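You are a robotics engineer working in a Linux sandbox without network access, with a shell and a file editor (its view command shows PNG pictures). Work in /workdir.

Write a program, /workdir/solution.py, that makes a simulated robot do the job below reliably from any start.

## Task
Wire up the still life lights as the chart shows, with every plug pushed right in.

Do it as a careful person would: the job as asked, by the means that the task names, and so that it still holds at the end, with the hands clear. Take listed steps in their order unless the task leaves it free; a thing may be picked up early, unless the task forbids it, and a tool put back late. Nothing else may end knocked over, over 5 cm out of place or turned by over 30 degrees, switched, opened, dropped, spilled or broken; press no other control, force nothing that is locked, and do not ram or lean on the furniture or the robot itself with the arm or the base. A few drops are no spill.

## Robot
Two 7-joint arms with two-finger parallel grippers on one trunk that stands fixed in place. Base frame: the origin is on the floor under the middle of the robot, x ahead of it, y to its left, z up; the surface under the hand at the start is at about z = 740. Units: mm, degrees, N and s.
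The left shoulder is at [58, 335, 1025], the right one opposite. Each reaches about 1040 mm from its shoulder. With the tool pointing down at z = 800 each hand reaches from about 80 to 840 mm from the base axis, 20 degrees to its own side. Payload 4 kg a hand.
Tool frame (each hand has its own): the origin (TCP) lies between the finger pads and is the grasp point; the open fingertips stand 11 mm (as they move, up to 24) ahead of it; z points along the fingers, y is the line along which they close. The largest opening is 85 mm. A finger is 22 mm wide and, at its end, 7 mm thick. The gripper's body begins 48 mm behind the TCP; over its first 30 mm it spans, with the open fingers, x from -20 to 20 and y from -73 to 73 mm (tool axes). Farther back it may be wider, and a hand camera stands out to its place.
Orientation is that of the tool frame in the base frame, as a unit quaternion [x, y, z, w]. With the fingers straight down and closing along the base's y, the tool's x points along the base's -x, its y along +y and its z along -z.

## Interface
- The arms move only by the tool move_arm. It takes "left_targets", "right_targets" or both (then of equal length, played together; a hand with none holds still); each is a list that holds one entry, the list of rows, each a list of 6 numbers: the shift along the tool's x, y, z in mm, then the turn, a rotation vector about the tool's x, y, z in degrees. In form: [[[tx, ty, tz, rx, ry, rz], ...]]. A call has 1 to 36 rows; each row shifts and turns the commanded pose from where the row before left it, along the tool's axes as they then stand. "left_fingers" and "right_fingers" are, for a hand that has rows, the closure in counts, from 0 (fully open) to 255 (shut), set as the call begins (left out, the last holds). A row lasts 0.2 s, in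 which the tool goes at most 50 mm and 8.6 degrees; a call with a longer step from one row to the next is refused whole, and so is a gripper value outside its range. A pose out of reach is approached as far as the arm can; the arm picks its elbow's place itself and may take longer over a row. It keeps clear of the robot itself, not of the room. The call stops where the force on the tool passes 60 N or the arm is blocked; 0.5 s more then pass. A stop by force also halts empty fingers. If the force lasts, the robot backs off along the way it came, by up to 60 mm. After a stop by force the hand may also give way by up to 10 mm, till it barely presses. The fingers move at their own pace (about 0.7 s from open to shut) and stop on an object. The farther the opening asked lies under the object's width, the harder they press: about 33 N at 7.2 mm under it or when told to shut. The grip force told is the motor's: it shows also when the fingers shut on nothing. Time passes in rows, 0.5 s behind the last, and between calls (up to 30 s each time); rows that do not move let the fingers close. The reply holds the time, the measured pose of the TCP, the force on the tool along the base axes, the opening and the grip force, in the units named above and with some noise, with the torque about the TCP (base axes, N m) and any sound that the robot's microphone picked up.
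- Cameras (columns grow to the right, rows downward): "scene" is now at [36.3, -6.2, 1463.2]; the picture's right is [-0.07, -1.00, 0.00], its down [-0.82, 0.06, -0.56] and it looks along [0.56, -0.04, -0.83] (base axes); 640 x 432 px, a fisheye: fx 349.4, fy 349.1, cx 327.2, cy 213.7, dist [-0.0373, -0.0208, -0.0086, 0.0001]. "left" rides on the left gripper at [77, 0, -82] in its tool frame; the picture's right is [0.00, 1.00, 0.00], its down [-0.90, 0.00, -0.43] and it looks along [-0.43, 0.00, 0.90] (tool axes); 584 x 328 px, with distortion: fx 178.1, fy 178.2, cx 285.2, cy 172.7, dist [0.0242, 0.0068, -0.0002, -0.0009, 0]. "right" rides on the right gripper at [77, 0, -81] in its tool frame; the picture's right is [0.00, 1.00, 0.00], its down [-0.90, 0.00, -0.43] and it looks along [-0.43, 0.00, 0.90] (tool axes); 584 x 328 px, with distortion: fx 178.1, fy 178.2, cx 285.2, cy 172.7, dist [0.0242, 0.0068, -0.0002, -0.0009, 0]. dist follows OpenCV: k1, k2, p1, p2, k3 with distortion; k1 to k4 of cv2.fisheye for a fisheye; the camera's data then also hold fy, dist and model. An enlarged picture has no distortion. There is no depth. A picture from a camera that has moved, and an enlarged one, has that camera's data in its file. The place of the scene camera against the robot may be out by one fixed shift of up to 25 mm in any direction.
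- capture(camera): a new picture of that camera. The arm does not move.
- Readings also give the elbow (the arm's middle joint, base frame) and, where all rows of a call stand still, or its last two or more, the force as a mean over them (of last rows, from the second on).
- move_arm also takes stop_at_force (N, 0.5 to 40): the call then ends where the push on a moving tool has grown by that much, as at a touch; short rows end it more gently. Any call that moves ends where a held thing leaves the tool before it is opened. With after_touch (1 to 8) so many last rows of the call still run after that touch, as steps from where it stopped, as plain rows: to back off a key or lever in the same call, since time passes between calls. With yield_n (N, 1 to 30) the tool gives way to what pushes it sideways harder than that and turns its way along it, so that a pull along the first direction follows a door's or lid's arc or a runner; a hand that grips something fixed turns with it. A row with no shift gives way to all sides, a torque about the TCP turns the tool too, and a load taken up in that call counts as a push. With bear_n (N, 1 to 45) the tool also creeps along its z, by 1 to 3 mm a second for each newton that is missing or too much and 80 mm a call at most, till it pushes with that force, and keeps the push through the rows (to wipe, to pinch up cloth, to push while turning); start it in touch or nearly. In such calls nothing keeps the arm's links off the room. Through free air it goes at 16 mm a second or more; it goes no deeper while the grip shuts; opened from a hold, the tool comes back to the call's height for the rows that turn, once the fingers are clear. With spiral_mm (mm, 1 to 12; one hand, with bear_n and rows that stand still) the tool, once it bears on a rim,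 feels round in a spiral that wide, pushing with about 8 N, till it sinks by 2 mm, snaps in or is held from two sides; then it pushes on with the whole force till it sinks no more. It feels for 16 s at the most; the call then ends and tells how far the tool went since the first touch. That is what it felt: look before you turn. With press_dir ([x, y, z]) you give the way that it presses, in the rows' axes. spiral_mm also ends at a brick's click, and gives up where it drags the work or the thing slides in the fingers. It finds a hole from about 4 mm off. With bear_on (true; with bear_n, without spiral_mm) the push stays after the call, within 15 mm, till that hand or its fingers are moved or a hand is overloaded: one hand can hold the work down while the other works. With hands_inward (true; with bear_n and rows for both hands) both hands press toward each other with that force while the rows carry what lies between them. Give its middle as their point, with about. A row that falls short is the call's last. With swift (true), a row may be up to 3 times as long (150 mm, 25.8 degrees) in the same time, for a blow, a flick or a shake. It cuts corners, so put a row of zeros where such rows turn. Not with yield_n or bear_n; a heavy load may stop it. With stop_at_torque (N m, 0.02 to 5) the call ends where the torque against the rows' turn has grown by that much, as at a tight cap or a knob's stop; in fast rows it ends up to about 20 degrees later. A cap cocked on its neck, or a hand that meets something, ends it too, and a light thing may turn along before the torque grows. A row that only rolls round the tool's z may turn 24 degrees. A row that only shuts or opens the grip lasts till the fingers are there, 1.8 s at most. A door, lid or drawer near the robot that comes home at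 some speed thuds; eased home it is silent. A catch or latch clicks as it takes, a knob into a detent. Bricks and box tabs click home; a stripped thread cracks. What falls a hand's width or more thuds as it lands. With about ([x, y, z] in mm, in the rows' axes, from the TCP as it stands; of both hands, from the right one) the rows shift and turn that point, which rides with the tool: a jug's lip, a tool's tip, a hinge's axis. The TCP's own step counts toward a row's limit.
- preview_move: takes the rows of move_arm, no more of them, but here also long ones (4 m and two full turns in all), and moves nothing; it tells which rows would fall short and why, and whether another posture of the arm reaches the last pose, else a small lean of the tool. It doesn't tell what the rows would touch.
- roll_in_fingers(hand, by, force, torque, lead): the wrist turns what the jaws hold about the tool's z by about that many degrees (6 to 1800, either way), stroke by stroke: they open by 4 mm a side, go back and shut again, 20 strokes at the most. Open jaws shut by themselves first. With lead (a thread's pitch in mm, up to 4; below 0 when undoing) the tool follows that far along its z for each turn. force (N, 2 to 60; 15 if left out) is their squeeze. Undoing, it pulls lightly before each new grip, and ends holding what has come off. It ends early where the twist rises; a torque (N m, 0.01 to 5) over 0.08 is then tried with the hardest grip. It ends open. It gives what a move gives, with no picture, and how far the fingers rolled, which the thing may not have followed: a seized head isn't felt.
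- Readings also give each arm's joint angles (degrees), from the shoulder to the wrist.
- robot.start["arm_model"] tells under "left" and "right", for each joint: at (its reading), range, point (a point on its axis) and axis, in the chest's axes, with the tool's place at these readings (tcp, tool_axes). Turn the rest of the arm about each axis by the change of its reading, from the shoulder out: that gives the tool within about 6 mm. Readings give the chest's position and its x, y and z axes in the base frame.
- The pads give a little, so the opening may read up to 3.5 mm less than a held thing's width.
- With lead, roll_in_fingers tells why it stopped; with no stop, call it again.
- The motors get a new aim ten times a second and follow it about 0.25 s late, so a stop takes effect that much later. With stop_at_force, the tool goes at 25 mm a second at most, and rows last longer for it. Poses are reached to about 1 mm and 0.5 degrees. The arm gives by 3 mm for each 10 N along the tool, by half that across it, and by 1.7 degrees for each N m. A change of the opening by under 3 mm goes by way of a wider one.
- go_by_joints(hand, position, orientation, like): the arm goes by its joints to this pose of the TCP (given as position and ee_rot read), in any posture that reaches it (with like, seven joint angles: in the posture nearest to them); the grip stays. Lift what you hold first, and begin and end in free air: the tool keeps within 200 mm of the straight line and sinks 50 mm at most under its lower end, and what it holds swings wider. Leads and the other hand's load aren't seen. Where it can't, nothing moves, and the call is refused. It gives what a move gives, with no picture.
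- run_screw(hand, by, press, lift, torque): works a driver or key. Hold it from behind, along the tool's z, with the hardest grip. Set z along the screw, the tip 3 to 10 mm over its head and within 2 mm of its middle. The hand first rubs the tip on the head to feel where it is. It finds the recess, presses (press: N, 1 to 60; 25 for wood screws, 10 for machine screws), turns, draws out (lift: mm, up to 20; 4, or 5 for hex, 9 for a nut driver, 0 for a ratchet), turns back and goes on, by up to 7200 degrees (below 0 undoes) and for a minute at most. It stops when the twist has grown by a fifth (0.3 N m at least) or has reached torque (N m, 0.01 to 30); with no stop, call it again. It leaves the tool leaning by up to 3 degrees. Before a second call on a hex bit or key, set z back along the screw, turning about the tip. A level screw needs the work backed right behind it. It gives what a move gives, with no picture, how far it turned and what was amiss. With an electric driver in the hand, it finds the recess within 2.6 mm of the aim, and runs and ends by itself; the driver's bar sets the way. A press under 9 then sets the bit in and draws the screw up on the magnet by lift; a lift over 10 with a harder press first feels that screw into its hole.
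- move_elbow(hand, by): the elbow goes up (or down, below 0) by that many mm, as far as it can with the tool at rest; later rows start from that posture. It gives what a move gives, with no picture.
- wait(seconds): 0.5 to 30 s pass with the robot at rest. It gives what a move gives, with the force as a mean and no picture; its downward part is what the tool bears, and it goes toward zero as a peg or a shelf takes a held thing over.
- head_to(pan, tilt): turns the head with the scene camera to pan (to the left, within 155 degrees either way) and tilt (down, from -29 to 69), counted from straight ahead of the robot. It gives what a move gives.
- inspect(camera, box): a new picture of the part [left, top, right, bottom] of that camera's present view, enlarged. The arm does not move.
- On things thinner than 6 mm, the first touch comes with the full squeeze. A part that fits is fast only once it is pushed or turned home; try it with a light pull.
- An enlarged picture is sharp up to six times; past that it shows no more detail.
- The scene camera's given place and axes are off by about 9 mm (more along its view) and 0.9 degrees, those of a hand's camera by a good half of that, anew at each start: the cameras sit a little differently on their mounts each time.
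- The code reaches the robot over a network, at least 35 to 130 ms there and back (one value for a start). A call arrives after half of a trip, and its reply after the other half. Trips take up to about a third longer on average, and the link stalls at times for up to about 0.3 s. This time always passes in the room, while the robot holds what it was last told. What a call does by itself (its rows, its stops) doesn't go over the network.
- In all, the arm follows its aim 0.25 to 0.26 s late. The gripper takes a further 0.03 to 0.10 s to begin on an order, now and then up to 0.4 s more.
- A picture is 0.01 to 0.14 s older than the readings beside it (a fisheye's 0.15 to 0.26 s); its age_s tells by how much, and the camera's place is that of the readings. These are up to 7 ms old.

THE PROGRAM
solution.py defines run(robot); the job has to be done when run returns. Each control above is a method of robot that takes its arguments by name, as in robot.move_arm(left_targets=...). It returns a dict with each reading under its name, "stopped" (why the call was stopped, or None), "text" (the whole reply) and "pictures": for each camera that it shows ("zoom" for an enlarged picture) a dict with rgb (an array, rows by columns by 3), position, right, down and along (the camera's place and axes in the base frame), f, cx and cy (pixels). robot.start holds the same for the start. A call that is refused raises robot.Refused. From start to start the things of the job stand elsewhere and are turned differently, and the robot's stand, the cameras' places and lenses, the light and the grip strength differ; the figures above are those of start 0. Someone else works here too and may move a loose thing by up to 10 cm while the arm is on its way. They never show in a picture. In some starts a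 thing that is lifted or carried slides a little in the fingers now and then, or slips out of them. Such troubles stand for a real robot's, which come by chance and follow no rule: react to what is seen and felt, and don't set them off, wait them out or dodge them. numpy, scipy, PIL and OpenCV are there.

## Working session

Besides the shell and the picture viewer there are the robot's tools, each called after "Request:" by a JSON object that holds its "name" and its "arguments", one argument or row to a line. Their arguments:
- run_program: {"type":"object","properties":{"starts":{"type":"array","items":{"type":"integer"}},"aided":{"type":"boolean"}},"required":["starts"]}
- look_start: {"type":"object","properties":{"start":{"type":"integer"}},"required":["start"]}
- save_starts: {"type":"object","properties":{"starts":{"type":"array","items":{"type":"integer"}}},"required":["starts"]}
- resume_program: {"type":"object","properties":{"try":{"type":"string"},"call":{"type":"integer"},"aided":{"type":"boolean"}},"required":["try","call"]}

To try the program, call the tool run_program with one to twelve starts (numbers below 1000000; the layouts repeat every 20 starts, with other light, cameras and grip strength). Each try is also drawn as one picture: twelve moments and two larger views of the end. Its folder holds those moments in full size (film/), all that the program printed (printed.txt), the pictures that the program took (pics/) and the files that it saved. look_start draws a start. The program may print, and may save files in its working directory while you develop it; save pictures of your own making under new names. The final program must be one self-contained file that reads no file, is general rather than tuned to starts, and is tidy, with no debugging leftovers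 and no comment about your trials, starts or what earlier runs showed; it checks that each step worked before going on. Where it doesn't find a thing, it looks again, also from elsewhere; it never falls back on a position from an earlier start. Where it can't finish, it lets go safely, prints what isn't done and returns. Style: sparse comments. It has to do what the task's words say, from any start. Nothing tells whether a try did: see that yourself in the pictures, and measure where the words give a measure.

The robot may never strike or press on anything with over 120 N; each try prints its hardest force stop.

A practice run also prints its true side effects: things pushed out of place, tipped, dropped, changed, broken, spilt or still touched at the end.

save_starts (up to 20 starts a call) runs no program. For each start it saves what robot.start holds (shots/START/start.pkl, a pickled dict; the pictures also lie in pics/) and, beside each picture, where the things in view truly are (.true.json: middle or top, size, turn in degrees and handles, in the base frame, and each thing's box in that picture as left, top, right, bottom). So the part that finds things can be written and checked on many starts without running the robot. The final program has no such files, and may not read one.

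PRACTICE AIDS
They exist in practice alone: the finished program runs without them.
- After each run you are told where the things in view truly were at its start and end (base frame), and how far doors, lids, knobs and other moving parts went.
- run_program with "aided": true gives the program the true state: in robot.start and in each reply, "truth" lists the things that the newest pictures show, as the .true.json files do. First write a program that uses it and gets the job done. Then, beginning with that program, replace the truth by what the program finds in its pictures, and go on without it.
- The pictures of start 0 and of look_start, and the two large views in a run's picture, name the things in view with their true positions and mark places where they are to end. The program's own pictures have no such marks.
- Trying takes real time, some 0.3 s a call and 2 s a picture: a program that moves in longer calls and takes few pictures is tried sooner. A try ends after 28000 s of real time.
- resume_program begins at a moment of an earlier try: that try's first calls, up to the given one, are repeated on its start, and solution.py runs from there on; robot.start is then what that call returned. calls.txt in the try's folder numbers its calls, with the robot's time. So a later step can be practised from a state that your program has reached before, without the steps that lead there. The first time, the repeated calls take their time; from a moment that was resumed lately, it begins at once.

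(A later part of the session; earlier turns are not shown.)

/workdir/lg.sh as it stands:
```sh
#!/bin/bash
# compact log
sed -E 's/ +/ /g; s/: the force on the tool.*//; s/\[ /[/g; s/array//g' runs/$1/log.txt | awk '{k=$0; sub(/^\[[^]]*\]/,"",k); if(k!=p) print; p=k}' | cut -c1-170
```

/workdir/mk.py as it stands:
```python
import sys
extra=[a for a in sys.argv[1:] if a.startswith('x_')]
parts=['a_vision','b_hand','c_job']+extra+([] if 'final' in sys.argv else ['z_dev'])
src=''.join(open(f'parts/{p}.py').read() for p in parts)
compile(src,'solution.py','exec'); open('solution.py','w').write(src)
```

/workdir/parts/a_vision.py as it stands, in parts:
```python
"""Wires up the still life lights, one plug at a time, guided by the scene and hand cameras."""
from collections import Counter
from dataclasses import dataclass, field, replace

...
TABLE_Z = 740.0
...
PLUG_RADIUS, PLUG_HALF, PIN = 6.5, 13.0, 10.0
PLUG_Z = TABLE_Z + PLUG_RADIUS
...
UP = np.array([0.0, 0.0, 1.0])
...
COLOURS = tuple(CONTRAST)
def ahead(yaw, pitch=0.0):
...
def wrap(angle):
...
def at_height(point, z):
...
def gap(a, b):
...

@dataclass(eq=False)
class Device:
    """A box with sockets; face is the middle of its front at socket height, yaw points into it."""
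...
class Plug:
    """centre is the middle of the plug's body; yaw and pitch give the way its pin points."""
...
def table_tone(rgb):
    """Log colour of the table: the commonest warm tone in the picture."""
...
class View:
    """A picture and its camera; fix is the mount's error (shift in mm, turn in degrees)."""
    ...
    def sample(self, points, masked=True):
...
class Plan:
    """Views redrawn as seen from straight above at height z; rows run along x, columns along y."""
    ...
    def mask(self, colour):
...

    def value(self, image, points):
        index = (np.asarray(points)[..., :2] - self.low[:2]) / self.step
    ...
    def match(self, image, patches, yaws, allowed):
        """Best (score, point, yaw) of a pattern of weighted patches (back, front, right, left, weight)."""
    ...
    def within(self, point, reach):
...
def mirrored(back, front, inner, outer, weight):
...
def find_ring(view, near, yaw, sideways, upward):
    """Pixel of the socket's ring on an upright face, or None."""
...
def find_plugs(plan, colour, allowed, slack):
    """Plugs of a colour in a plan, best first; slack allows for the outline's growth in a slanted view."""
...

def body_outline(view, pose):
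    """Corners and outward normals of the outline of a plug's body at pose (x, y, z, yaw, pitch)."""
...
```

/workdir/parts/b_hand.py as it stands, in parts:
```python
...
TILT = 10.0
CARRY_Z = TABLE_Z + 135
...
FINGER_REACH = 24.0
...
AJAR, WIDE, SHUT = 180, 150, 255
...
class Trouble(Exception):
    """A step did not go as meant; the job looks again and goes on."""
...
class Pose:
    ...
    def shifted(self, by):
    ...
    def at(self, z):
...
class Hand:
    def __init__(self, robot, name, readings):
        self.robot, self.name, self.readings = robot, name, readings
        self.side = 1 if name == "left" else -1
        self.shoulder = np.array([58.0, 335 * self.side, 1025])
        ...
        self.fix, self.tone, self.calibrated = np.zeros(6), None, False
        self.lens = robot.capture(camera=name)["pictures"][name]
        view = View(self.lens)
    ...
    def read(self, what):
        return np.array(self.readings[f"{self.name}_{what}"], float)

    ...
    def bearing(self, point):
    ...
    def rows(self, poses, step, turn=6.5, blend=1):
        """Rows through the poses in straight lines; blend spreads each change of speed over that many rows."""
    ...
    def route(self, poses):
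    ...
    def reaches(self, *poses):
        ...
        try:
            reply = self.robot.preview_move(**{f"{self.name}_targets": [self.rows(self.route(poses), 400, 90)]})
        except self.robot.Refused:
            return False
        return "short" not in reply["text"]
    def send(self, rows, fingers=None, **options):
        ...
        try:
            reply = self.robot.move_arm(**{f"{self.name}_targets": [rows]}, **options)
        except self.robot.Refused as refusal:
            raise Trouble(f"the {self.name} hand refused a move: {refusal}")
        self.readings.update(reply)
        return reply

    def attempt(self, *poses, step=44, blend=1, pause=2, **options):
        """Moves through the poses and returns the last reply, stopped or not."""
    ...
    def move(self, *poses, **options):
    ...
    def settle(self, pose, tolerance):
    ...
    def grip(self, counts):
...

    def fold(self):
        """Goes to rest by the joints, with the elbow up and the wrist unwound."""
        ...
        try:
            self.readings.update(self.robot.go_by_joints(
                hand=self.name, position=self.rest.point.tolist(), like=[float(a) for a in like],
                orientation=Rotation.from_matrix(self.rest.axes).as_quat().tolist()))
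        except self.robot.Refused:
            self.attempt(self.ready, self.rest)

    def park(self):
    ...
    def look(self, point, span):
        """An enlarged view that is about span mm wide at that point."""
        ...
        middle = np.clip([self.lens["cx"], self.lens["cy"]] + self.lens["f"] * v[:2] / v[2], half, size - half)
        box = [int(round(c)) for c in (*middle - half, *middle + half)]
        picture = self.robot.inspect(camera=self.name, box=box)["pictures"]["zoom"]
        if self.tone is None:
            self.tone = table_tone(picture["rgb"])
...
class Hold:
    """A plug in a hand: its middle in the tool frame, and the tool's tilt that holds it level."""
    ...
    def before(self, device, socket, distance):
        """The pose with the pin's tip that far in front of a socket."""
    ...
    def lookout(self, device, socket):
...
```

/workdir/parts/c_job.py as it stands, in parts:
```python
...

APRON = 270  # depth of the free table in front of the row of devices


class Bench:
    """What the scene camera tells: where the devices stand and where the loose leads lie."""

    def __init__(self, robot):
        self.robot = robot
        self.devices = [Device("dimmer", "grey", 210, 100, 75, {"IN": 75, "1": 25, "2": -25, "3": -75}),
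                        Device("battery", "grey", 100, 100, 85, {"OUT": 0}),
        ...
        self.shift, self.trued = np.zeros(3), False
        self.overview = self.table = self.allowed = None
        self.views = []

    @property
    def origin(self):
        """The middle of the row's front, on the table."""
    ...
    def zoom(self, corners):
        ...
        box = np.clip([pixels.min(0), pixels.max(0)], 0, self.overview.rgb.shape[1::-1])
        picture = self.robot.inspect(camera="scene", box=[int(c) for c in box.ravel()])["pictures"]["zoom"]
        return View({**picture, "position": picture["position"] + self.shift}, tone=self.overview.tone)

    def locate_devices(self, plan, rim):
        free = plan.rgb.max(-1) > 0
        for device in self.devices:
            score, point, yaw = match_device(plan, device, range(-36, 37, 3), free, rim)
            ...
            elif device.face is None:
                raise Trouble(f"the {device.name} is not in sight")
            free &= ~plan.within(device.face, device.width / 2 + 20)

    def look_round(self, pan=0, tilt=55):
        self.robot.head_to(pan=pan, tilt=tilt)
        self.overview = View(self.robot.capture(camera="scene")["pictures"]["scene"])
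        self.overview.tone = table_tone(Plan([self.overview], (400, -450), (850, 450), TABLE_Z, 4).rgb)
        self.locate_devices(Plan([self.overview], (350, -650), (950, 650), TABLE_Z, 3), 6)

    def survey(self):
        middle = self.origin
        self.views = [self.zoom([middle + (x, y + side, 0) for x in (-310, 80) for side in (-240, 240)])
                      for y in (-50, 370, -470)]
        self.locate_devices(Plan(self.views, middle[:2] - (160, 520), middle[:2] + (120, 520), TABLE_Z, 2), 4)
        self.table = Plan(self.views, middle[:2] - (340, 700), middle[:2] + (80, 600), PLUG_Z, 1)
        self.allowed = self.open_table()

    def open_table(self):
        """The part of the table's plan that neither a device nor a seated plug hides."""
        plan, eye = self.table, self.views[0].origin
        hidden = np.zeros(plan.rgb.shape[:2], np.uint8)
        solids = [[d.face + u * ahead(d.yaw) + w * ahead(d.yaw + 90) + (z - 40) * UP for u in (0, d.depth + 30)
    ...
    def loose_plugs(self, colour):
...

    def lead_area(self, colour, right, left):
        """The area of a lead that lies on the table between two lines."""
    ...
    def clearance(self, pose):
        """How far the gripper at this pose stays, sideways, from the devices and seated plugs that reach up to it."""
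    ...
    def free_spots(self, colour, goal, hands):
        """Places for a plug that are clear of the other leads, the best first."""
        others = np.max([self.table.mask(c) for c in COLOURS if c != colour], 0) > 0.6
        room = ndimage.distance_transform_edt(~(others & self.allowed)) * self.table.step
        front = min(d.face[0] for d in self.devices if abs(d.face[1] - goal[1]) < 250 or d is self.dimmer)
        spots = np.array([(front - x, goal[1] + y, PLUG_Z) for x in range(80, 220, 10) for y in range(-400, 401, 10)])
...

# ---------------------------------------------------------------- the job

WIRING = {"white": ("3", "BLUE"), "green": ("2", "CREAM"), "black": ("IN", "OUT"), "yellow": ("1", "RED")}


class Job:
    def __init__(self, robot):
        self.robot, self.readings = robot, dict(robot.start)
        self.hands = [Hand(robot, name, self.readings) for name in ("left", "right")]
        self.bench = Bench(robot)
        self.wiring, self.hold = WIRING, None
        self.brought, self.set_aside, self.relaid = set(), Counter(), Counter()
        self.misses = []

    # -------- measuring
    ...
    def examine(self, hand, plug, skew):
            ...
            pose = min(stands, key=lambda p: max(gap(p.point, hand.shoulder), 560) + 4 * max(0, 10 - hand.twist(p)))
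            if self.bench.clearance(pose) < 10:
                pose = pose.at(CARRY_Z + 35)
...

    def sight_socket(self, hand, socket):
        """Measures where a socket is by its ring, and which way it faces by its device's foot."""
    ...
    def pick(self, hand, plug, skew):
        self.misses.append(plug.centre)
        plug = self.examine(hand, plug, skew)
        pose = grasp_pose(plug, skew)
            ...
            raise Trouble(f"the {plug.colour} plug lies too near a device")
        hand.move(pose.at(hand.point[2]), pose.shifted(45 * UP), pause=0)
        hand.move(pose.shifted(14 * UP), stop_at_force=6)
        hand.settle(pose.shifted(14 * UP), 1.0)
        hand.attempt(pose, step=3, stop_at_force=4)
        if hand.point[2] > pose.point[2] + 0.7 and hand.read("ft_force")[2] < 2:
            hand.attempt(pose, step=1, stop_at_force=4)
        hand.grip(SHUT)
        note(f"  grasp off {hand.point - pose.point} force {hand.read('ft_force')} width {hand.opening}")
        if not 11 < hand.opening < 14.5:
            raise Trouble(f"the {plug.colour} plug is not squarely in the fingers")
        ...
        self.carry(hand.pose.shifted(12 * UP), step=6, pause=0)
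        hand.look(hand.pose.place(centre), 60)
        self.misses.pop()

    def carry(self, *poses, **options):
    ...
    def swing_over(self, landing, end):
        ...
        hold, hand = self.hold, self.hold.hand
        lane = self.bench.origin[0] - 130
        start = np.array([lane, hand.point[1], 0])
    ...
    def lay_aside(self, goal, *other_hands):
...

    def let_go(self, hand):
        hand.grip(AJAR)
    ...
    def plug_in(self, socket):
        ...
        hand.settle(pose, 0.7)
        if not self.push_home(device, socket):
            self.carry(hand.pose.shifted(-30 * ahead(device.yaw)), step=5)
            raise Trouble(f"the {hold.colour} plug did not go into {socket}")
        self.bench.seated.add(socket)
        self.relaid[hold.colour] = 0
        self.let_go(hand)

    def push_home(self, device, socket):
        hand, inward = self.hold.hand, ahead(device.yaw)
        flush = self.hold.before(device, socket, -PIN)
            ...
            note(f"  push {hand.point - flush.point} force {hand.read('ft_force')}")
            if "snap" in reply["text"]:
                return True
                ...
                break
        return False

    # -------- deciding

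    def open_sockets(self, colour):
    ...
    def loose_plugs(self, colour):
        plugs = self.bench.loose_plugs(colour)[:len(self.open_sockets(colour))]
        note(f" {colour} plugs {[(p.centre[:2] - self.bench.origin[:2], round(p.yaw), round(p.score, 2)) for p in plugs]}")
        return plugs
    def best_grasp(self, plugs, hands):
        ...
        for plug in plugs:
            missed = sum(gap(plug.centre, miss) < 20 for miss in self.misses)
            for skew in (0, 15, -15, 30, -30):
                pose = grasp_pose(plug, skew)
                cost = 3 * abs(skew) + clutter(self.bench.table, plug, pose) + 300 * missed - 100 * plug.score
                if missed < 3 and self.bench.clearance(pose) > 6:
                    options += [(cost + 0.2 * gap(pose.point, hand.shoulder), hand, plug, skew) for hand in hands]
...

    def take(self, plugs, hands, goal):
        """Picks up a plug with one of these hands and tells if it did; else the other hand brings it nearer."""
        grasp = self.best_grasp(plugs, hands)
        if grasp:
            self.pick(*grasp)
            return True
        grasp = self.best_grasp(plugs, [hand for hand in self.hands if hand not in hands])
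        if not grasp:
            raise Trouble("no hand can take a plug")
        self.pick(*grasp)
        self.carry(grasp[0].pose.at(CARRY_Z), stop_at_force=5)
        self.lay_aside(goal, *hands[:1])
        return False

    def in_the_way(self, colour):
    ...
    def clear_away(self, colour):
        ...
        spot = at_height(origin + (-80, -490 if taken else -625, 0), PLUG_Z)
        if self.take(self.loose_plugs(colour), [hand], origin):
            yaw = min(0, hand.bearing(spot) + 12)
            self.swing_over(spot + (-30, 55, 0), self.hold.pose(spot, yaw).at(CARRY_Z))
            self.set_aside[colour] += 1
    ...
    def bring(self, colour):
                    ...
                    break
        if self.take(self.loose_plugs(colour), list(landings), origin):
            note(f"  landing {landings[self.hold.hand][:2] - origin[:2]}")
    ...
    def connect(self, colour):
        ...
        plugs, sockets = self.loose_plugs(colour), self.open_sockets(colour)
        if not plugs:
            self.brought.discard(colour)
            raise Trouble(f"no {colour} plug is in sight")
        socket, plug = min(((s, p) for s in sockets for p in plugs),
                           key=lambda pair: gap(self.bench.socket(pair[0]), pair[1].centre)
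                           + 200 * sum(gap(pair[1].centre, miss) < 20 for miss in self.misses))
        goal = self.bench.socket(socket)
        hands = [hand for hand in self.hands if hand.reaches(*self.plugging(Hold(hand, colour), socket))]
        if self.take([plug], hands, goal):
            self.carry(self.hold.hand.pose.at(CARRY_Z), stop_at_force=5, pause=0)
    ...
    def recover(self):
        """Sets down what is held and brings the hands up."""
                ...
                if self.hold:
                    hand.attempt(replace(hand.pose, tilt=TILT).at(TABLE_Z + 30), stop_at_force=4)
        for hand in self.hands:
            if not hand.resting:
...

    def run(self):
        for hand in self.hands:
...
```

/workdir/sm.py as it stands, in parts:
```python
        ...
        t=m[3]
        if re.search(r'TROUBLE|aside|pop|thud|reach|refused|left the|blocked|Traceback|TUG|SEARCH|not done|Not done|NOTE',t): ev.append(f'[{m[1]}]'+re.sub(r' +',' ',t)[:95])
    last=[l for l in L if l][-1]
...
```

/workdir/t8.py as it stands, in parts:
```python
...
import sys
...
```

View /workdir/tmp/a.png

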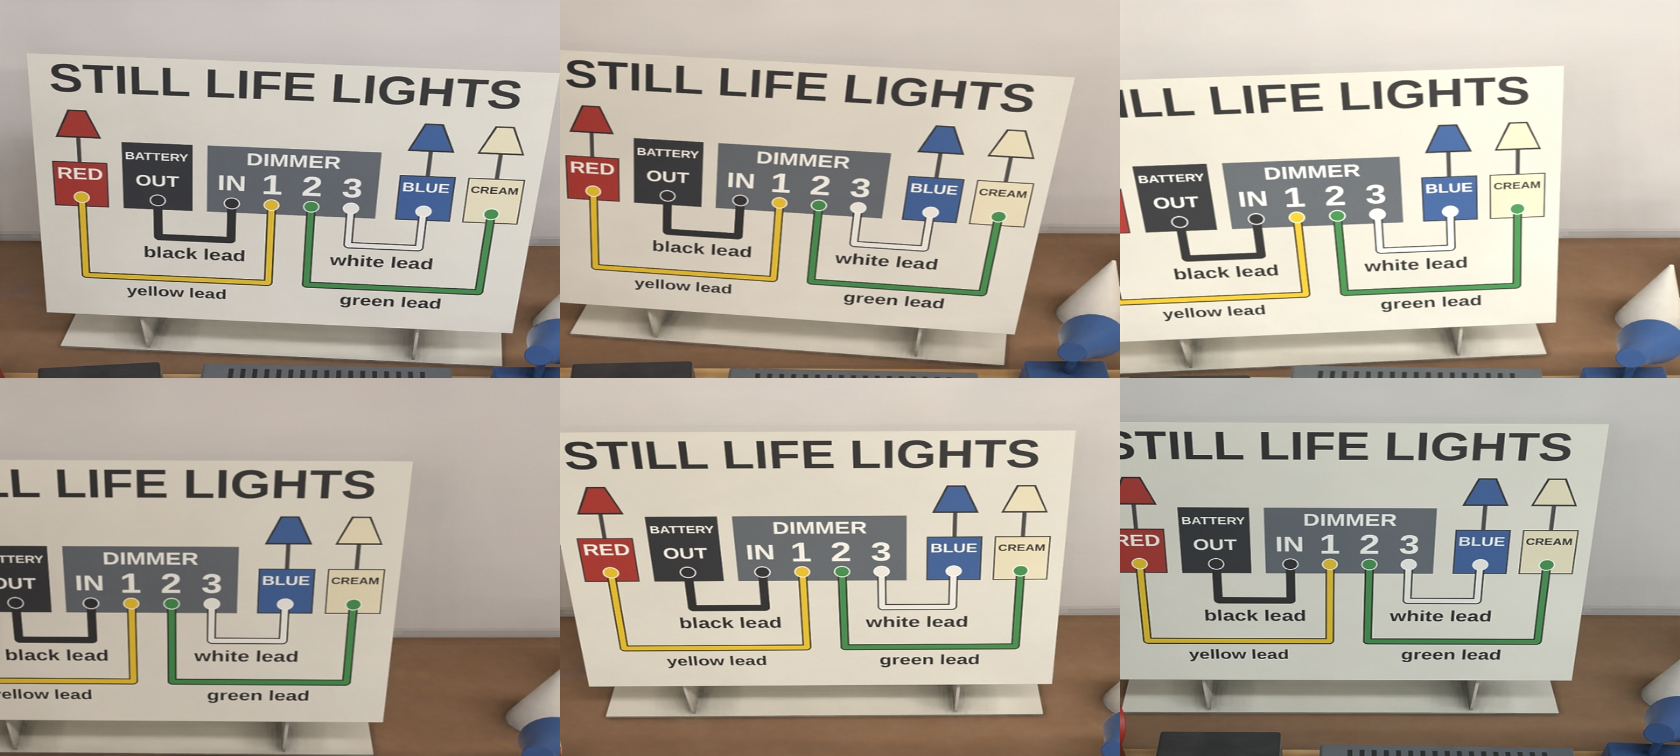

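```bash
cd /workdir && ./lg.sh 013_start54 | sed -n 1,16p; python t8.py 013_start54 49 52 | cut -c1-420; ./lg.sh 013_start54 | grep -B8 -A3 'did not go'; ./lg.sh 013_start48 | grep -B8 -A3 'white plug did not go';  ./lg.sh 013_start52 | grep -B4 -A6 'out of reach'
```

```text
[19 27s] calib 5 [-0.6 -1. 0.9 -0. 0.4 0.1] [669.2 -57.4 780. ] 4.2 0.27
[31 52s] calib 5 [-1.5 4.9 9.7 -0.6 0. 0.2] [668.2 -57.5 780. ] 3.9 0.27
[36 59s] CLEAR yellow
[36 59s] yellow plugs [(([-165., -130.]), -8, 1.29), (([-171., -177.]), -6, 1.29)]
[37 59s] right takes [-171. -177.] skew 0 cost -37
[41 69s] plug [-175.5 -175.8 5.6] yaw -7.4 pitch -1.2 misfit 0.06
[45 76s] grasp off [0.4 1.8 -1. ] force [0.3 0.7 0.4] width 12.7
[51 96s] > right hand out of reach, approached as far as the arm can: row 8 (row 8: joint 1 at its end (1 is at the shoulder); short by 7.0 m
[51 96s] TROUBLE the right hand fell short of its goal
[62 97s] aside at [-113. -533.1 6.5]
[64 104s] > stopped in row 12 (right hand)
[73 121s] CLEAR black
[73 121s] black plugs [(([-55., -47.]), -14, 1.23), (([-69., -95.]), -14, 1.22)]
[74 121s] right takes [-69. -95.] skew 0 cost -6
[78 130s] plug [-72.2 -94.8 7.6] yaw -15.0 pitch -0.3 misfit 0.05
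[82 137s] grasp off [-0.2 -1.1 0.5] force [-0.7 -0.1 1.1] width 13.0
49 move_arm {'right_targets': 22} time: 88.3 | right_position: [561.3, -629.8, 1293.7] | right_ee_rot: [0.27, 0.772, -0.192, 0.542] | right_ft_force: [-1.2, -0.3, -0.8] | right_mean force: [-0.03, -0.31, -0.21] | right_wrist_torque: [0.03, 0.03, 0.03] | right_gripper_width: 12.7 | right_finger_force: 24.6
50 move_arm {'right_targets': 23} time: 93.6 | right_position: [465.7, -562.9, 1004.9] | right_ee_rot: [0.313, 0.909, -0.087, 0.26] | right_ft_force: [-0.4, -0.3, -0.5] | right_wrist_torque: [0.0, 0.0, 0.01] | right_gripper_width: 12.7 | right_finger_force: 24.6
51 move_arm {'right_targets': 14} time: 96.0 | right_position: [550.8, -640.8, 918.6] | right_ee_rot: [0.223, 0.963, -0.033, 0.144] | right_ft_force: [-0.5, 0.3, -0.5] | right_wrist_torque: [0.0, -0.02, 0.08] | right_gripper_width: 12.7 | right_finger_force: 24.9 | right hand out of reach, approached as far as the arm can: row 8 (row 8: joint 1 at its end (1 is at the shoulder); short by 7.0 mm and 1.0 degrees)
52 move_arm {'right_targets': 3, 'stop_at_force': 6} time: 97.2 | right_position: [551.2, -640.6, 919.3] | right_ee_rot: [0.223, 0.963, -0.034, 0.146] | right_ft_force: [-0.4, 0.4, -0.4] | right_mean force: [-0.01, 0.06, -0.06] | right_wrist_torque: [-0.01, -0.04, 0.03] | right_gripper_width: 12.7 | right_finger_force: 24.8
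[251 420s] landing [-127. 202.2]
[256 441s] IN off [-0.6 -0.1 0. ] yaw 3.9
[256 441s] yaw 3.9 True
[261 449s] ring off [0.3 0.2 0. ]
[264 454s] push [-1.3 1.1 -1.3] force [-5.4 0.9 -2.9]
[265 456s] push [-1.3 1.1 -1.3] force [-6.9 1.4 -1.9]
[266 457s] push [2.1 2.3 -1.2] force [-5.4 1.5 -0.9]
[267 458s] push [4.2 2.7 -1.3] force [-7. 1.9 -0.4]
[268 460s] TROUBLE the black plug did not go into IN
[270 464s] aside at [-102.5 72.2 6.5]
[281 480s] CONNECT black
[281 480s] black plugs [(([-151., 221.]), 56, 1.26), (([-101., 71.]), -20, 1.23)]
[101 188s] landing [-115. -203.7]
[106 207s] 3 off [-0.1 0.4 0. ] yaw -1.3
[106 207s] yaw -1.8 True
[109 212s] ring off [0.6 -0. 0. ]
[112 217s] push [-2.8 -0. -2.4] force [-5.7 1.2 -3.2]
[113 218s] push [-0.9 -0.6 -2.4] force [-6.4 0.2 -1.8]
[114 220s] push [1.5 -1.6 -2.6] force [-6. 0.2 -2.9]
[115 221s] push [3.7 -2.3 -2.1] force [-7. -1.8 -4.1]
[116 223s] TROUBLE the white plug did not go into 3
[118 227s] aside at [-107.5 -74.6 6.5]
[120 232s] > stopped in row 11 (left hand)
[129 242s] CONNECT white
[247 425s] ring off [0. -0. 0.]
[250 431s] push [-2.5 0.9 -0.4] force [-8.8 -1. 0.6]
[251 432s] > heard: snap
[251 432s] push [0.6 0.7 -0.6] force [-7.1 -0.9 1.2]
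[254 437s] > right hand out of reach, approached as far as the arm can: row 1 (row 1: joint 3, 4 at its end (1 is at the shoulder); short by 9.
[258 445s] CONNECT black
[258 445s] black plugs [(([-117., 215.]), 44, 1.24)]
[261 445s] left takes [-117. 215.] skew 0 cost -22
[265 453s] plug [-121.6 211.9 6.2] yaw 44.3 pitch -1.1 misfit 0.09
[271 462s] grasp off [0.4 0.4 0.6] force [0.7 0.6 1. ] width 13.2
[276 471s] OUT off [-5.2 -2.2 0. ] yaw 3.0
```

```bash
cd /workdir && cat > t9.py <<'E'
from rp import *
import glob
m=code()
# ring scores at seated / empty sockets cannot be had from logs; show the overview pictures instead
ims=[]
for d in sorted(glob.glob('runs/013_start*'))[:6]:
    R=load(d[5:])
    for n,k,r in R:
        if n=='capture' and k['camera']=='scene':
            ims.append(dec(r)['pictures']['scene']['rgb'][:216,:,::-1]); break
cv2.imwrite('tmp/a.png',np.vstack([np.hstack(ims[i:i+2]) for i in range(0,6,2)]))
E
python t9.py
```

```text
(no output)
```

View /workdir/tmp/a.png

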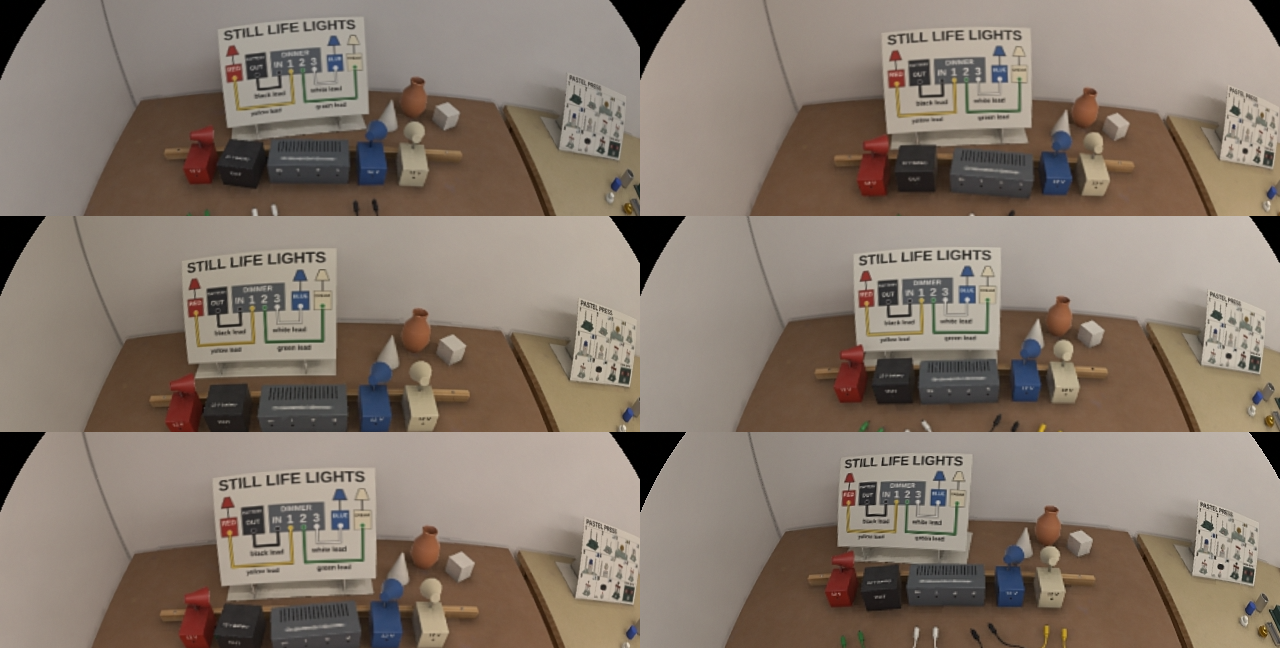

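```bash
cd /workdir && cp -r parts old/parts_013 && cat >> parts/a_vision.py <<'E'


# ---------------------------------------------------------------- the chart

# where each socket is drawn, as a share of the way from the red lamp's box to the blue one's
CHART_PLACES = {"RED": 0, "OUT": 0.225, "IN": 0.44, "1": 0.556, "2": 0.672, "3": 0.788, "BLUE": 1, "CREAM": 1.195}
INKS = {"black": (0.25, 0.25, 0.27), "white": (0.8, 0.8, 0.8), "yellow": (0.9, 0.75, 0.25), "green": (0.3, 0.58, 0.36)}


def box_middles(mask):
    labels, _ = ndimage.label(ndimage.binary_closing(mask, iterations=4))
    boxes = [box for box in ndimage.find_objects(labels) if all(20 < s.stop - s.start < 80 for s in box)]
    return [np.array([(s.start + s.stop) / 2 for s in box]) for box in boxes]


def wire_colours(rgb, red, blue):
    """The colour of the wire under each socket of the chart."""
    right = blue - red
    down = np.array([right[1], -right[0]])
    shares = np.arange(-0.05, 1.25, 0.002)
    points = red + shares[:, None, None] * right + np.linspace(0.16, 0.18, 5)[:, None] * down
    line = np.stack([ndimage.map_coordinates(rgb[..., c], points.T, order=1).mean(0) for c in range(3)], -1)
    line = ndimage.uniform_filter1d(line, 8, axis=0) / (np.percentile(line, 70, axis=0) + 1)
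    colours = {}
    for socket, share in CHART_PLACES.items():
        window = line[np.abs(shares - share) < 0.04]
        ink = window[window.min(1).argmin()]
        colours[socket] = min(INKS, key=lambda colour: np.linalg.norm(ink - INKS[colour]))
    return colours


def read_chart(view, middle):
    """The two sockets that each lead joins on an upright chart near that point, or None."""
    down, right = np.mgrid[-130:150, -400:400]
    rgb = view.sample(middle - np.stack([0 * down, right, down], -1))
    r, g, b = np.moveaxis((rgb + 4) / (np.percentile(rgb, 85, axis=(0, 1)) + 4), -1, 0)
    for red in box_middles(r > 1.8 * g):
        for blue in box_middles(b > 1.5 * r):
            if blue[1] - red[1] > 150:
                colours = wire_colours(rgb, red, blue)
                wiring = {c: [socket for socket in colours if colours[socket] == c] for c in COLOURS}
                if all(len(sockets) == 2 for sockets in wiring.values()):
                    return wiring
    return None
E
cat > t10.py <<'E'
from rp import *
import glob
m=code()
GOOD={'black':['OUT','IN'],'white':['3','BLUE'],'yellow':['RED','1'],'green':['2','CREAM']}
res=[]
for d in sorted(glob.glob('runs/01[23]_start*')):
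    R=load(d[5:])
    for n,k,r in R:
        if n=='capture' and k['camera']=='scene':
            v=m.View(dec(r)['pictures']['scene']); break
    b=m.Bench(None); v.tone=m.table_tone(m.Plan([v],(400,-450),(850,450),740,4).rgb)
    b.locate_devices(m.Plan([v],(350,-650),(950,650),740,3),6)
    w=m.read_chart(v,b.origin+(250,50,165))
    res.append('ok' if w==GOOD else (d[-7:],w))
print(res)
E
python t10.py
```

```text
['ok', 'ok', 'ok', 'ok', ('start41', None), 'ok', 'ok', 'ok', 'ok', 'ok', ('start48', None), 'ok', 'ok', 'ok', 'ok', 'ok']
```

```bash
cd /workdir && python - <<'E'
import re
def sub(path, pairs):
    s=open(path).read()
    for a,b in pairs:
        assert s.count(a)==1,(path,s.count(a),a)
        s=s.replace(a,b)
    open(path,'w').write(s)

sub('parts/a_vision.py',[
('from collections import Counter\n','from collections import Counter, defaultdict\n'),
('''    def value(self, image, points):''','''    def room(self, colour, allowed):
        """The distance to the nearest lead of another colour."""
        others = np.max([self.mask(c) for c in COLOURS if c != colour], 0) > 0.6
        own = ndimage.binary_dilation(self.mask(colour) > 0.6, iterations=int(3 / self.step))
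        return ndimage.distance_transform_edt(~(others & ~own & allowed)) * self.step

    def value(self, image, points):'''),
('''def body_outline(view, pose):''','''def find_stretch(plan, colour, allowed):
    """(point, yaw) of a straight piece of cable with room for the fingers on both sides, or None."""
    patches = [(-10, 10, -1.2, 1.2, 1.0), *mirrored(-14, 14, 6, 19, -3.0)]
    score, point, yaw = plan.match(plan.mask(colour), patches, range(-90, 90, 10), allowed)
    return (point, yaw) if score > 0.5 else None


def body_outline(view, pose):'''),
])

sub('parts/b_hand.py',[
('''@dataclass(eq=False)
class Pose:''','''def heard(reply, sound):
    return any(line.startswith("heard") and sound in line for line in reply["text"].splitlines())


class Link:
    """The robot with its latest readings, and whether a plug was heard to pop out."""

    def __init__(self, robot):
        self.robot, self.readings, self.popped = robot, dict(robot.start), False

    def call(self, control, **arguments):
        try:
            reply = getattr(self.robot, control)(**arguments)
        except self.robot.Refused as refusal:
            raise Trouble(f"{control} was refused: {refusal}")
        self.readings.update(reply)
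        self.popped |= heard(reply, "pop")
        return reply

    def picture(self, camera, box=None):
        if box is None:
            return self.call("capture", camera=camera)["pictures"][camera]
        return self.call("inspect", camera=camera, box=[int(round(c)) for c in box])["pictures"]["zoom"]


@dataclass(eq=False)
class Pose:'''),
('''    def __init__(self, robot, name, readings):
        self.robot, self.name, self.readings = robot, name, readings
''','''    def __init__(self, link, name):
        self.link, self.name = link, name
'''),
('''robot.capture(camera=name)["pictures"][name]''','link.picture(name)'),
('self.readings[f"{self.name}_{what}"]','self.link.readings[f"{self.name}_{what}"]'),
('''            reply = self.robot.preview_move(**{f"{self.name}_targets": [self.rows(self.route(poses), 400, 90)]})
        except self.robot.Refused:
''','''            reply = self.link.call("preview_move", **{f"{self.name}_targets": [self.rows(self.route(poses), 400, 90)]})
        except Trouble:
'''),
('''        try:
            reply = self.robot.move_arm(**{f"{self.name}_targets": [rows]}, **options)
        except self.robot.Refused as refusal:
            raise Trouble(f"the {self.name} hand refused a move: {refusal}")
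        self.readings.update(reply)
        return reply
''','''        return self.link.call("move_arm", **{f"{self.name}_targets": [rows]}, **options)
'''),
('''            self.readings.update(self.robot.go_by_joints(
                hand=self.name, position=self.rest.point.tolist(), like=[float(a) for a in like],
                orientation=Rotation.from_matrix(self.rest.axes).as_quat().tolist()))
        except self.robot.Refused:
''','''            self.link.call("go_by_joints", hand=self.name, like=[float(a) for a in like],
                           position=self.rest.point.tolist(),
                           orientation=Rotation.from_matrix(self.rest.axes).as_quat().tolist())
        except Trouble:
'''),
('''    def fold(self):''','''    def close_on(self, pose):
        """Comes down to a pose, feeling for anything in the way, and shuts the fingers."""
        self.move(pose.at(self.point[2]), pose.shifted(45 * UP), pause=0)
        self.move(pose.shifted(14 * UP), stop_at_force=6)
        self.settle(pose.shifted(14 * UP), 1.0)
        self.attempt(pose, step=3, stop_at_force=4)
        if self.point[2] > pose.point[2] + 0.7 and self.read("ft_force")[2] < 2:
            self.attempt(pose, step=1, stop_at_force=4)
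        self.grip(SHUT)
        note(f"  grasp off {self.point - pose.point} force {self.read('ft_force')} width {self.opening}")

    def fold(self):'''),
('''        box = [int(round(c)) for c in (*middle - half, *middle + half)]
        picture = self.robot.inspect(camera=self.name, box=box)["pictures"]["zoom"]
''','''        picture = self.link.picture(self.name, (*middle - half, *middle + half))
'''),
])

sub('parts/c_job.py',[
('''APRON = 270  # depth of the free table in front of the row of devices
''','''APRON = 270  # depth of the free table in front of the row of devices
LANE = 130  # how far in front of the row leads are carried
HEAD_POSES = [(0, 55), (0, 47), (15, 52), (-15, 52), (0, 62)]
'''),
('''    def __init__(self, robot):
        self.robot = robot
''','''    def __init__(self, link):
        self.link = link
'''),
('''        self.overview = self.table = self.allowed = None
        self.views = []
''','''        self.overview = self.table = self.allowed = None
'''),
('''        picture = self.robot.inspect(camera="scene", box=[int(c) for c in box.ravel()])["pictures"]["zoom"]
''','''        picture = self.link.picture("scene", box.ravel())
'''),
('''    def look_round(self, pan=0, tilt=55):
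        self.robot.head_to(pan=pan, tilt=tilt)
        self.overview = View(self.robot.capture(camera="scene")["pictures"]["scene"])
        self.overview.tone = table_tone(Plan([self.overview], (400, -450), (850, 450), TABLE_Z, 4).rgb)
        self.locate_devices(Plan([self.overview], (350, -650), (950, 650), TABLE_Z, 3), 6)

    def survey(self):
        middle = self.origin
        self.views = [self.zoom([middle + (x, y + side, 0) for x in (-310, 80) for side in (-240, 240)])
                      for y in (-50, 370, -470)]
        self.locate_devices(Plan(self.views, middle[:2] - (160, 520), middle[:2] + (120, 520), TABLE_Z, 2), 4)
        self.table = Plan(self.views, middle[:2] - (340, 700), middle[:2] + (80, 600), PLUG_Z, 1)
        self.allowed = self.open_table()

    def open_table(self):
        """The part of the table's plan that neither a device nor a seated plug hides."""
        plan, eye = self.table, self.views[0].origin
''','''    def turn_head(self, pan, tilt):
        self.link.call("head_to", pan=pan, tilt=tilt)
        self.overview = View(self.link.picture("scene"))
        self.overview.tone = table_tone(Plan([self.overview], (400, -450), (850, 450), TABLE_Z, 4).rgb)

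    def find_devices(self):
        for pan, tilt in HEAD_POSES:
            self.turn_head(pan, tilt)
            if self.locate_devices(Plan([self.overview], (350, -650), (950, 650), TABLE_Z, 3), 6):
                return
        raise Trouble("not all of the devices are in sight")

    def read_wiring(self):
        """The chart's leads, the right side's and the inner ones first, each from its end at the dimmer."""
        for turn, (aside, half) in enumerate([(60, 320), (0, 400), (150, 300), (-100, 300), (60, 320)]):
            if turn:
                self.turn_head(*HEAD_POSES[turn])
            middle = self.origin + (250, aside, 165)
            wiring = read_chart(self.zoom([middle + (0, y, z) for y in (-half, half) for z in (-150, 130)]), middle)
            note(f"chart {turn} {wiring}")
            if wiring:
                break
        else:
            raise Trouble("the chart cannot be read")
        if turn:
            self.turn_head(*HEAD_POSES[0])
        place = {socket: self.socket(socket)[1] - self.origin[1] for socket in self.owner}
        ends = {colour: sorted(sockets, key=lambda s: abs(place[s])) for colour, sockets in wiring.items()}
        return dict(sorted(ends.items(), key=lambda item: (place[item[1][1]] > 0, abs(place[item[1][1]]))))

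    def survey(self):
        middle = self.origin
        views = [self.zoom([middle + (x, y + side, 0) for x in (-310, 80) for side in (-240, 240)])
                 for y in (-50, 370, -470)]
        self.locate_devices(Plan(views, middle[:2] - (160, 520), middle[:2] + (120, 520), TABLE_Z, 2), 4)
        self.table = Plan(views, middle[:2] - (340, 700), middle[:2] + (80, 600), PLUG_Z, 1)
        self.allowed = self.open_table(self.table, views[0].origin)

    def open_table(self, plan, eye):
        """The part of a plan that neither a device nor a seated plug hides from the eye."""
'''),
('''    def locate_devices(self, plan, rim):
''','''    def locate_devices(self, plan, rim):
        """Finds the devices, or notes those that have moved; tells whether all have a place."""
'''),
('''                raise Trouble(f"the {device.name} is not in sight")
            free &= ~plan.within(device.face, device.width / 2 + 20)
''','''                return False
            free &= ~plan.within(device.face, device.width / 2 + 20)
        return True
'''),
('''    def lead_area(self''','''    def stretches(self, colour, near):
        """Pieces of a lead's cable by which it could be taken, the nearest to a point first."""
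        plan = self.table
        allowed = self.allowed & (plan.room(colour, self.allowed) > 20) & (plan.points[..., 0] > self.origin[0] - APRON)
        for reach in (70, 100, 140, 200, 300, 500, 1500):
            while found := find_stretch(plan, colour, allowed & plan.within(near, reach)):
                yield found
                allowed &= ~plan.within(found[0], 25)

    def lead_area(self'''),
('''        others = np.max([self.table.mask(c) for c in COLOURS if c != colour], 0) > 0.6
        room = ndimage.distance_transform_edt(~(others & self.allowed)) * self.table.step
''','''        room = self.table.room(colour, self.allowed)
'''),
('''# ---------------------------------------------------------------- the job

WIRING = {"white": ("3", "BLUE"), "green": ("2", "CREAM"), "black": ("IN", "OUT"), "yellow": ("1", "RED")}
''','''def pinch_pose(point, yaw):
    return Pose(at_height(point, TABLE_Z + FINGER_REACH + 0.3), yaw, 0)


# ---------------------------------------------------------------- the job

TRIES = 14
'''),
('''        self.robot, self.readings = robot, dict(robot.start)
        self.hands = [Hand(robot, name, self.readings) for name in ("left", "right")]
        self.bench = Bench(robot)
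        self.wiring, self.hold = WIRING, None
        self.brought, self.set_aside, self.relaid = set(), Counter(), Counter()
        self.misses = []
''','''        self.link = Link(robot)
        self.hands = [Hand(self.link, name) for name in ("left", "right")]
        self.bench = Bench(self.link)
        self.wiring, self.hold = {}, None
        self.brought, self.set_aside, self.relaid = set(), Counter(), Counter()
        self.misses = defaultdict(list)
        self.plugged_by, self.unchecked, self.doubted = {}, set(), set()
'''),
('''    def sight_socket(self, hand, socket):''','''    def search(self, colour):
        """Looks for a lead's plugs with the hand cameras, along the row."""
        note(f"SEARCH {colour}")
        for hand in self.hands:
            for aside in (490, 150):
                point = self.bench.origin + (-LANE - 20, hand.side * aside, 0)
                hand.attempt(Pose(point + 250 * UP, hand.bearing(point) + 5 * hand.side, 0), fingers=0, pause=3)
                view = hand.look(point, 620)
                plan = Plan([view], point[:2] - (190, 240), point[:2] + (190, 240), PLUG_Z, 1)
                plugs = find_plugs(plan, colour, self.bench.open_table(plan, view.origin), 1)
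                plugs = [plug for plug in plugs if plug.score > 0.8 and self.missed(plug) < 2]
                if plugs:
                    hand.park()
                    return plugs
            hand.park()
        return []

    def sight_socket(self, hand, socket):'''),
('''        self.misses.append(plug.centre)
''','''        self.misses[plug.colour].append(plug.centre)
'''),
('''        hand.move(pose.at(hand.point[2]), pose.shifted(45 * UP), pause=0)
        hand.move(pose.shifted(14 * UP), stop_at_force=6)
        hand.settle(pose.shifted(14 * UP), 1.0)
        hand.attempt(pose, step=3, stop_at_force=4)
        if hand.point[2] > pose.point[2] + 0.7 and hand.read("ft_force")[2] < 2:
            hand.attempt(pose, step=1, stop_at_force=4)
        hand.grip(SHUT)
        note(f"  grasp off {hand.point - pose.point} force {hand.read('ft_force')} width {hand.opening}")
''','''        hand.close_on(pose)
'''),
('''        hand.look(hand.pose.place(centre), 60)
        self.misses.pop()
''','''        self.misses[plug.colour].clear()
'''),
('lane = self.bench.origin[0] - 130','lane = self.bench.origin[0] - LANE'),
('''    def let_go(self, hand):''','''    def lower(self, hand, spot):
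        """Sets down near a spot whatever hangs from the fingers, without pulling hard on it."""
        pose = Pose(at_height(spot, CARRY_Z), hand.bearing(spot) + 5 * hand.side, 0)
        if not hand.attempt(hand.pose.at(max(CARRY_Z, hand.point[2])), pose, stop_at_force=3)["stopped"]:
            hand.attempt(pose.shifted([-50, 0, 0]).at(TABLE_Z + 70), stop_at_force=3)
        hand.attempt(hand.pose.at(TABLE_Z + 35), stop_at_force=4)
        self.let_go(hand)

    def draw_out(self, colour, near):
        """Takes a lead by its cable and draws it to a free place, where no plug of it can be taken."""
        note(f"TUG {colour} near {near - self.bench.origin}")
        options = ((hand, pinch_pose(point, yaw + turn)) for point, yaw in self.bench.stretches(colour, near)
                   for hand in sorted(self.hands, key=lambda h: gap(h.shoulder, point)) for turn in (0, 180))
        for hand, pose in options:
            if (self.missed(Plug(colour, pose.point, 0)) == 0 and self.bench.clearance(pose) > 10
                    and hand.reaches(pose.at(CARRY_Z), pose)):
                break
        else:
            raise Trouble(f"the {colour} lead cannot be taken anywhere")
        self.misses[colour].append(pose.point)
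        hand.move(pose.at(CARRY_Z), fingers=AJAR, pause=3)
        plan = Plan([hand.look(at_height(pose.point, TABLE_Z), 150)], pose.point[:2] - 50, pose.point[:2] + 50, TABLE_Z + 2, 0.75)
        found = find_stretch(plan, colour, plan.within(pose.point, 14))
        if not found:
            raise Trouble(f"the {colour} cable is not where it was seen")
        hand.close_on(pinch_pose(found[0], pose.yaw + np.clip(wrap(2 * (found[1] - pose.yaw)) / 2, -10, 10)))
        if not 1.5 < hand.opening < 7:
            raise Trouble(f"the {colour} cable is not in the fingers")
        spots = self.bench.free_spots(colour, pose.point, [hand])
        self.lower(hand, next(spot for spot in spots if gap(spot, near) > 120 and gap(spot, pose.point) > 60))
        self.misses[colour].clear()

    def let_go(self, hand):'''),
('''        if not self.push_home(device, socket):
            self.carry(hand.pose.shifted(-30 * ahead(device.yaw)), step=5)
            raise Trouble(f"the {hold.colour} plug did not go into {socket}")
        self.bench.seated.add(socket)
''','''        if not self.push_home(device, socket):
            popped = self.link.popped
            self.carry(hand.pose.shifted(-30 * ahead(device.yaw)), step=5)
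            self.link.popped = popped
            raise Trouble(f"the {hold.colour} plug did not go into {socket}")
        self.bench.seated.add(socket)
        self.unchecked.add(socket)
        self.plugged_by[socket] = hand
'''),
('''            if "snap" in reply["text"]:''','''            if heard(reply, "snap"):'''),
('''    # -------- deciding
''','''    def recheck(self, hand):
        """Looks at the sockets that this hand filled, and presses the plugs that may have come loose."""
        for socket in sorted(self.to_check(hand), key=lambda s: -hand.side * self.bench.socket(s)[1]):
            device, hold = self.bench.owner[socket], Hold(hand, None)
            hand.move(hold.lookout(device, socket).shifted(15 * UP), fingers=AJAR, pause=3)
            view = hand.look(device.face - 20 * UP, device.width + 160)
            if find_ring(view, device.socket(socket), device.yaw, 16, 12) is not None:
                note(f"NOTE {socket} is empty")
                self.bench.seated.remove(socket)
            elif socket in self.doubted:
                hand.close_on(hold.before(device, socket, 4 - PIN))
                if hand.opening > 10:
                    hand.attempt(hand.pose.shifted(12 * ahead(device.yaw)), step=2, stop_at_force=9)
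                self.let_go(hand)
            self.unchecked.discard(socket)
            self.doubted.discard(socket)

    # -------- deciding

    def to_check(self, hand):
        return [socket for socket in self.unchecked | self.doubted if self.plugged_by[socket] is hand]

    def missed(self, plug):
        return sum(gap(plug.centre, miss) < 20 for miss in self.misses[plug.colour])
'''),
('''        plugs = self.bench.loose_plugs(colour)[:len(self.open_sockets(colour))]
''','''        plugs = [plug for plug in self.bench.loose_plugs(colour) if self.missed(plug) < 2]
        plugs = (plugs or self.search(colour))[:len(self.open_sockets(colour))]
'''),
('''            missed = sum(gap(plug.centre, miss) < 20 for miss in self.misses)
''',''),
('+ 300 * missed -','+ 300 * self.missed(plug) -'),
('if missed < 3 and self.bench.clearance','if self.bench.clearance'),
('''    def take(self, plugs, hands, goal):
        """Picks up a plug with one of these hands and tells if it did; else the other hand brings it nearer."""
''','''    def take(self, colour, plugs, hands, goal):
        """Picks up a plug with one of these hands and tells if it did; else gets the lead to lie better."""
'''),
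('''        if not grasp:
            raise Trouble("no hand can take a plug")
        self.pick(*grasp)
        self.carry(grasp[0].pose.at(CARRY_Z), stop_at_force=5)
        self.lay_aside(goal, *hands[:1])
        return False
''','''        if grasp:
            self.pick(*grasp)
            self.carry(grasp[0].pose.at(CARRY_Z), stop_at_force=5)
            self.lay_aside(goal, *hands[:1])
        else:
            self.draw_out(colour, [goal, *self.misses[colour][:1], *(plug.centre for plug in plugs)][-1])
        return False
'''),
('''self.take(self.loose_plugs(colour), [hand], origin):
            yaw = min(0, hand.bearing(spot) + 12)
''','''self.take(colour, self.loose_plugs(colour), [hand], origin):
            yaw = min(0, hand.bearing(spot))
'''),
('self.take(self.loose_plugs(colour), list(landings), origin)','self.take(colour, self.loose_plugs(colour), list(landings), origin)'),
('''        if not plugs:
            self.brought.discard(colour)
            raise Trouble(f"no {colour} plug is in sight")
        socket, plug = min(((s, p) for s in sockets for p in plugs),
                           key=lambda pair: gap(self.bench.socket(pair[0]), pair[1].centre)
                           + 200 * sum(gap(pair[1].centre, miss) < 20 for miss in self.misses))
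''','''        socket = sockets[-1]
        if plugs:
            socket, plug = min(((s, p) for s in sockets for p in plugs),
                               key=lambda pair: gap(self.bench.socket(pair[0]), pair[1].centre) + 200 * self.missed(pair[1]))
            plugs = [plug]
'''),
('self.take([plug], hands, goal)','self.take(colour, plugs, hands, goal)'),
('''                    hand.attempt(replace(hand.pose, tilt=TILT).at(TABLE_Z + 30), stop_at_force=4)
''','''                    self.lower(hand, (self.bench.origin[0] - LANE, hand.point[1]))
'''),
])
s=open('parts/c_job.py').read()
s=s[:s.index('    def run(self):')]+'''    def open_steps(self):
        """What is still to be done, in its order, as (action, subject)."""
        if self.link.popped:
            self.link.popped = False
            self.doubted |= self.bench.seated
        return [(self.calibrate, hand) for hand in self.hands if not hand.calibrated] or [
            *((self.advance, colour) for colour in self.wiring if self.open_sockets(colour)),
            *((self.recheck, hand) for hand in self.hands if self.to_check(hand))]

    def work(self):
        for hand in self.hands:
            hand.fold()
        self.bench.find_devices()
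        self.wiring = self.bench.read_wiring()
        tries = Counter()
        while steps := [step for step in self.open_steps() if tries[step] < TRIES]:
            action, subject = steps[0]
            tries[steps[0]] += 1
            try:
                self.survey()
                action(subject)
            except (Trouble, ValueError, cv2.error) as trouble:
                print(f"Looking again: {trouble}.")
                self.recover()
        for hand in self.hands:
            hand.park()

    def report(self):
        for colour in self.wiring:
            for socket in self.wiring[colour]:
                if socket not in self.bench.seated:
                    print(f"Not done: the {colour} lead is not plugged into {socket}.")
                elif socket in self.doubted:
                    print(f"Not done: the {colour} plug may be loose in {socket}.")
        print(f"{len(self.bench.seated)} of {len(self.bench.owner)} plugs are in.")


def run(robot):
    job = Job(robot)
    try:
        job.work()
    except Trouble as trouble:
        print(f"Not done: {trouble}.")
    job.report()
'''
open('parts/c_job.py','w').write(s)
E
sed -i 's/TROUBLE|aside/TROUBLE|Looking again|aside/; s/if "'"'"'1'"'"', .* in last or .All. in last else/if "8 of 8" in last else/' sm.py; cat sm.py | tail -4
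cat > parts/x_chart.py <<'E'


def run(robot):
    job = Job(robot)
    for hand in job.hands:
        hand.fold()
    job.bench.find_devices()
    print(job.bench.read_wiring())
E
python mk.py x_chart; python -m pyflakes solution.py 2>&1 | head
```

```text
        t=m[3]
        if re.search(r'TROUBLE|Looking again|aside|pop|thud|reach|refused|left the|blocked|Traceback|TUG|SEARCH|not done|Not done|NOTE',t): ev.append(f'[{m[1]}]'+re.sub(r' +',' ',t)[:95])
    last=[l for l in L if l][-1]
    print(d[5:],'|',' ; '.join(ev),'|',last[:14],'OK' if "8 of 8" in last else last[14:90])
python3.13: No module named pyflakes
```

```bash
cd /workdir && cat > t11.py <<'E'
# replay surveys offline: cable stretches on the recorded scene tiles
from rp import *
import sys,time,itertools
m=code(); m.note=lambda *a:None
run=sys.argv[1]; R=load(run)
class L:
    def picture(s,c,box=None): return dec(R[s.q.pop(0)][2])['pictures']['scene' if box is None else 'zoom']
    def call(s,*a,**k): pass
l=L(); b=m.Bench(l)
l.q=[i for i,(n,k,r) in enumerate(R) if n=='capture' and k['camera']=='scene']; b.find_devices()
z=[i for i,(n,k,r) in enumerate(R) if n=='inspect' and k['camera']=='scene']
ims=[]
for j in map(int,sys.argv[2:]):
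    l.q=z[3*j:3*j+3]; b.survey()
    im=np.ascontiguousarray(np.clip(b.table.rgb*1.2,0,255).astype(np.uint8)[:,:,::-1])
    for c in m.COLOURS:
        P=b.loose_plugs(c); near=P[0].centre if P else b.origin
        t=time.time(); S=list(itertools.islice(b.stretches(c,near),4)); print(j,c,len(P),len(S),round(time.time()-t,1),end='; ')
        for i,(p,yaw) in enumerate(S):
            q=(p-b.table.low)[1::-1]; d=m.ahead(yaw+90)[1::-1]*14
            cv2.line(im,tuple((q-d).astype(int)),tuple((q+d).astype(int)),(0,0,255) if i==0 else (255,0,255),2)
    print(); ims.append(im[::-1,::-1][40:])
cv2.imwrite('tmp/a.png',np.vstack(ims))
E
python t11.py 013_start44 0 4 7
```

```text
0 black 2 4 0.5; 0 white 2 4 0.4; 0 yellow 2 4 0.4; 0 green 2 4 0.4; 
4 black 2 4 0.5; 4 white 2 4 0.3; 4 yellow 2 4 0.3; 4 green 2 4 0.3; 
7 black 2 4 0.4; 7 white 0 4 0.6; 7 yellow 2 4 0.4; 7 green 0 4 0.8; 
```

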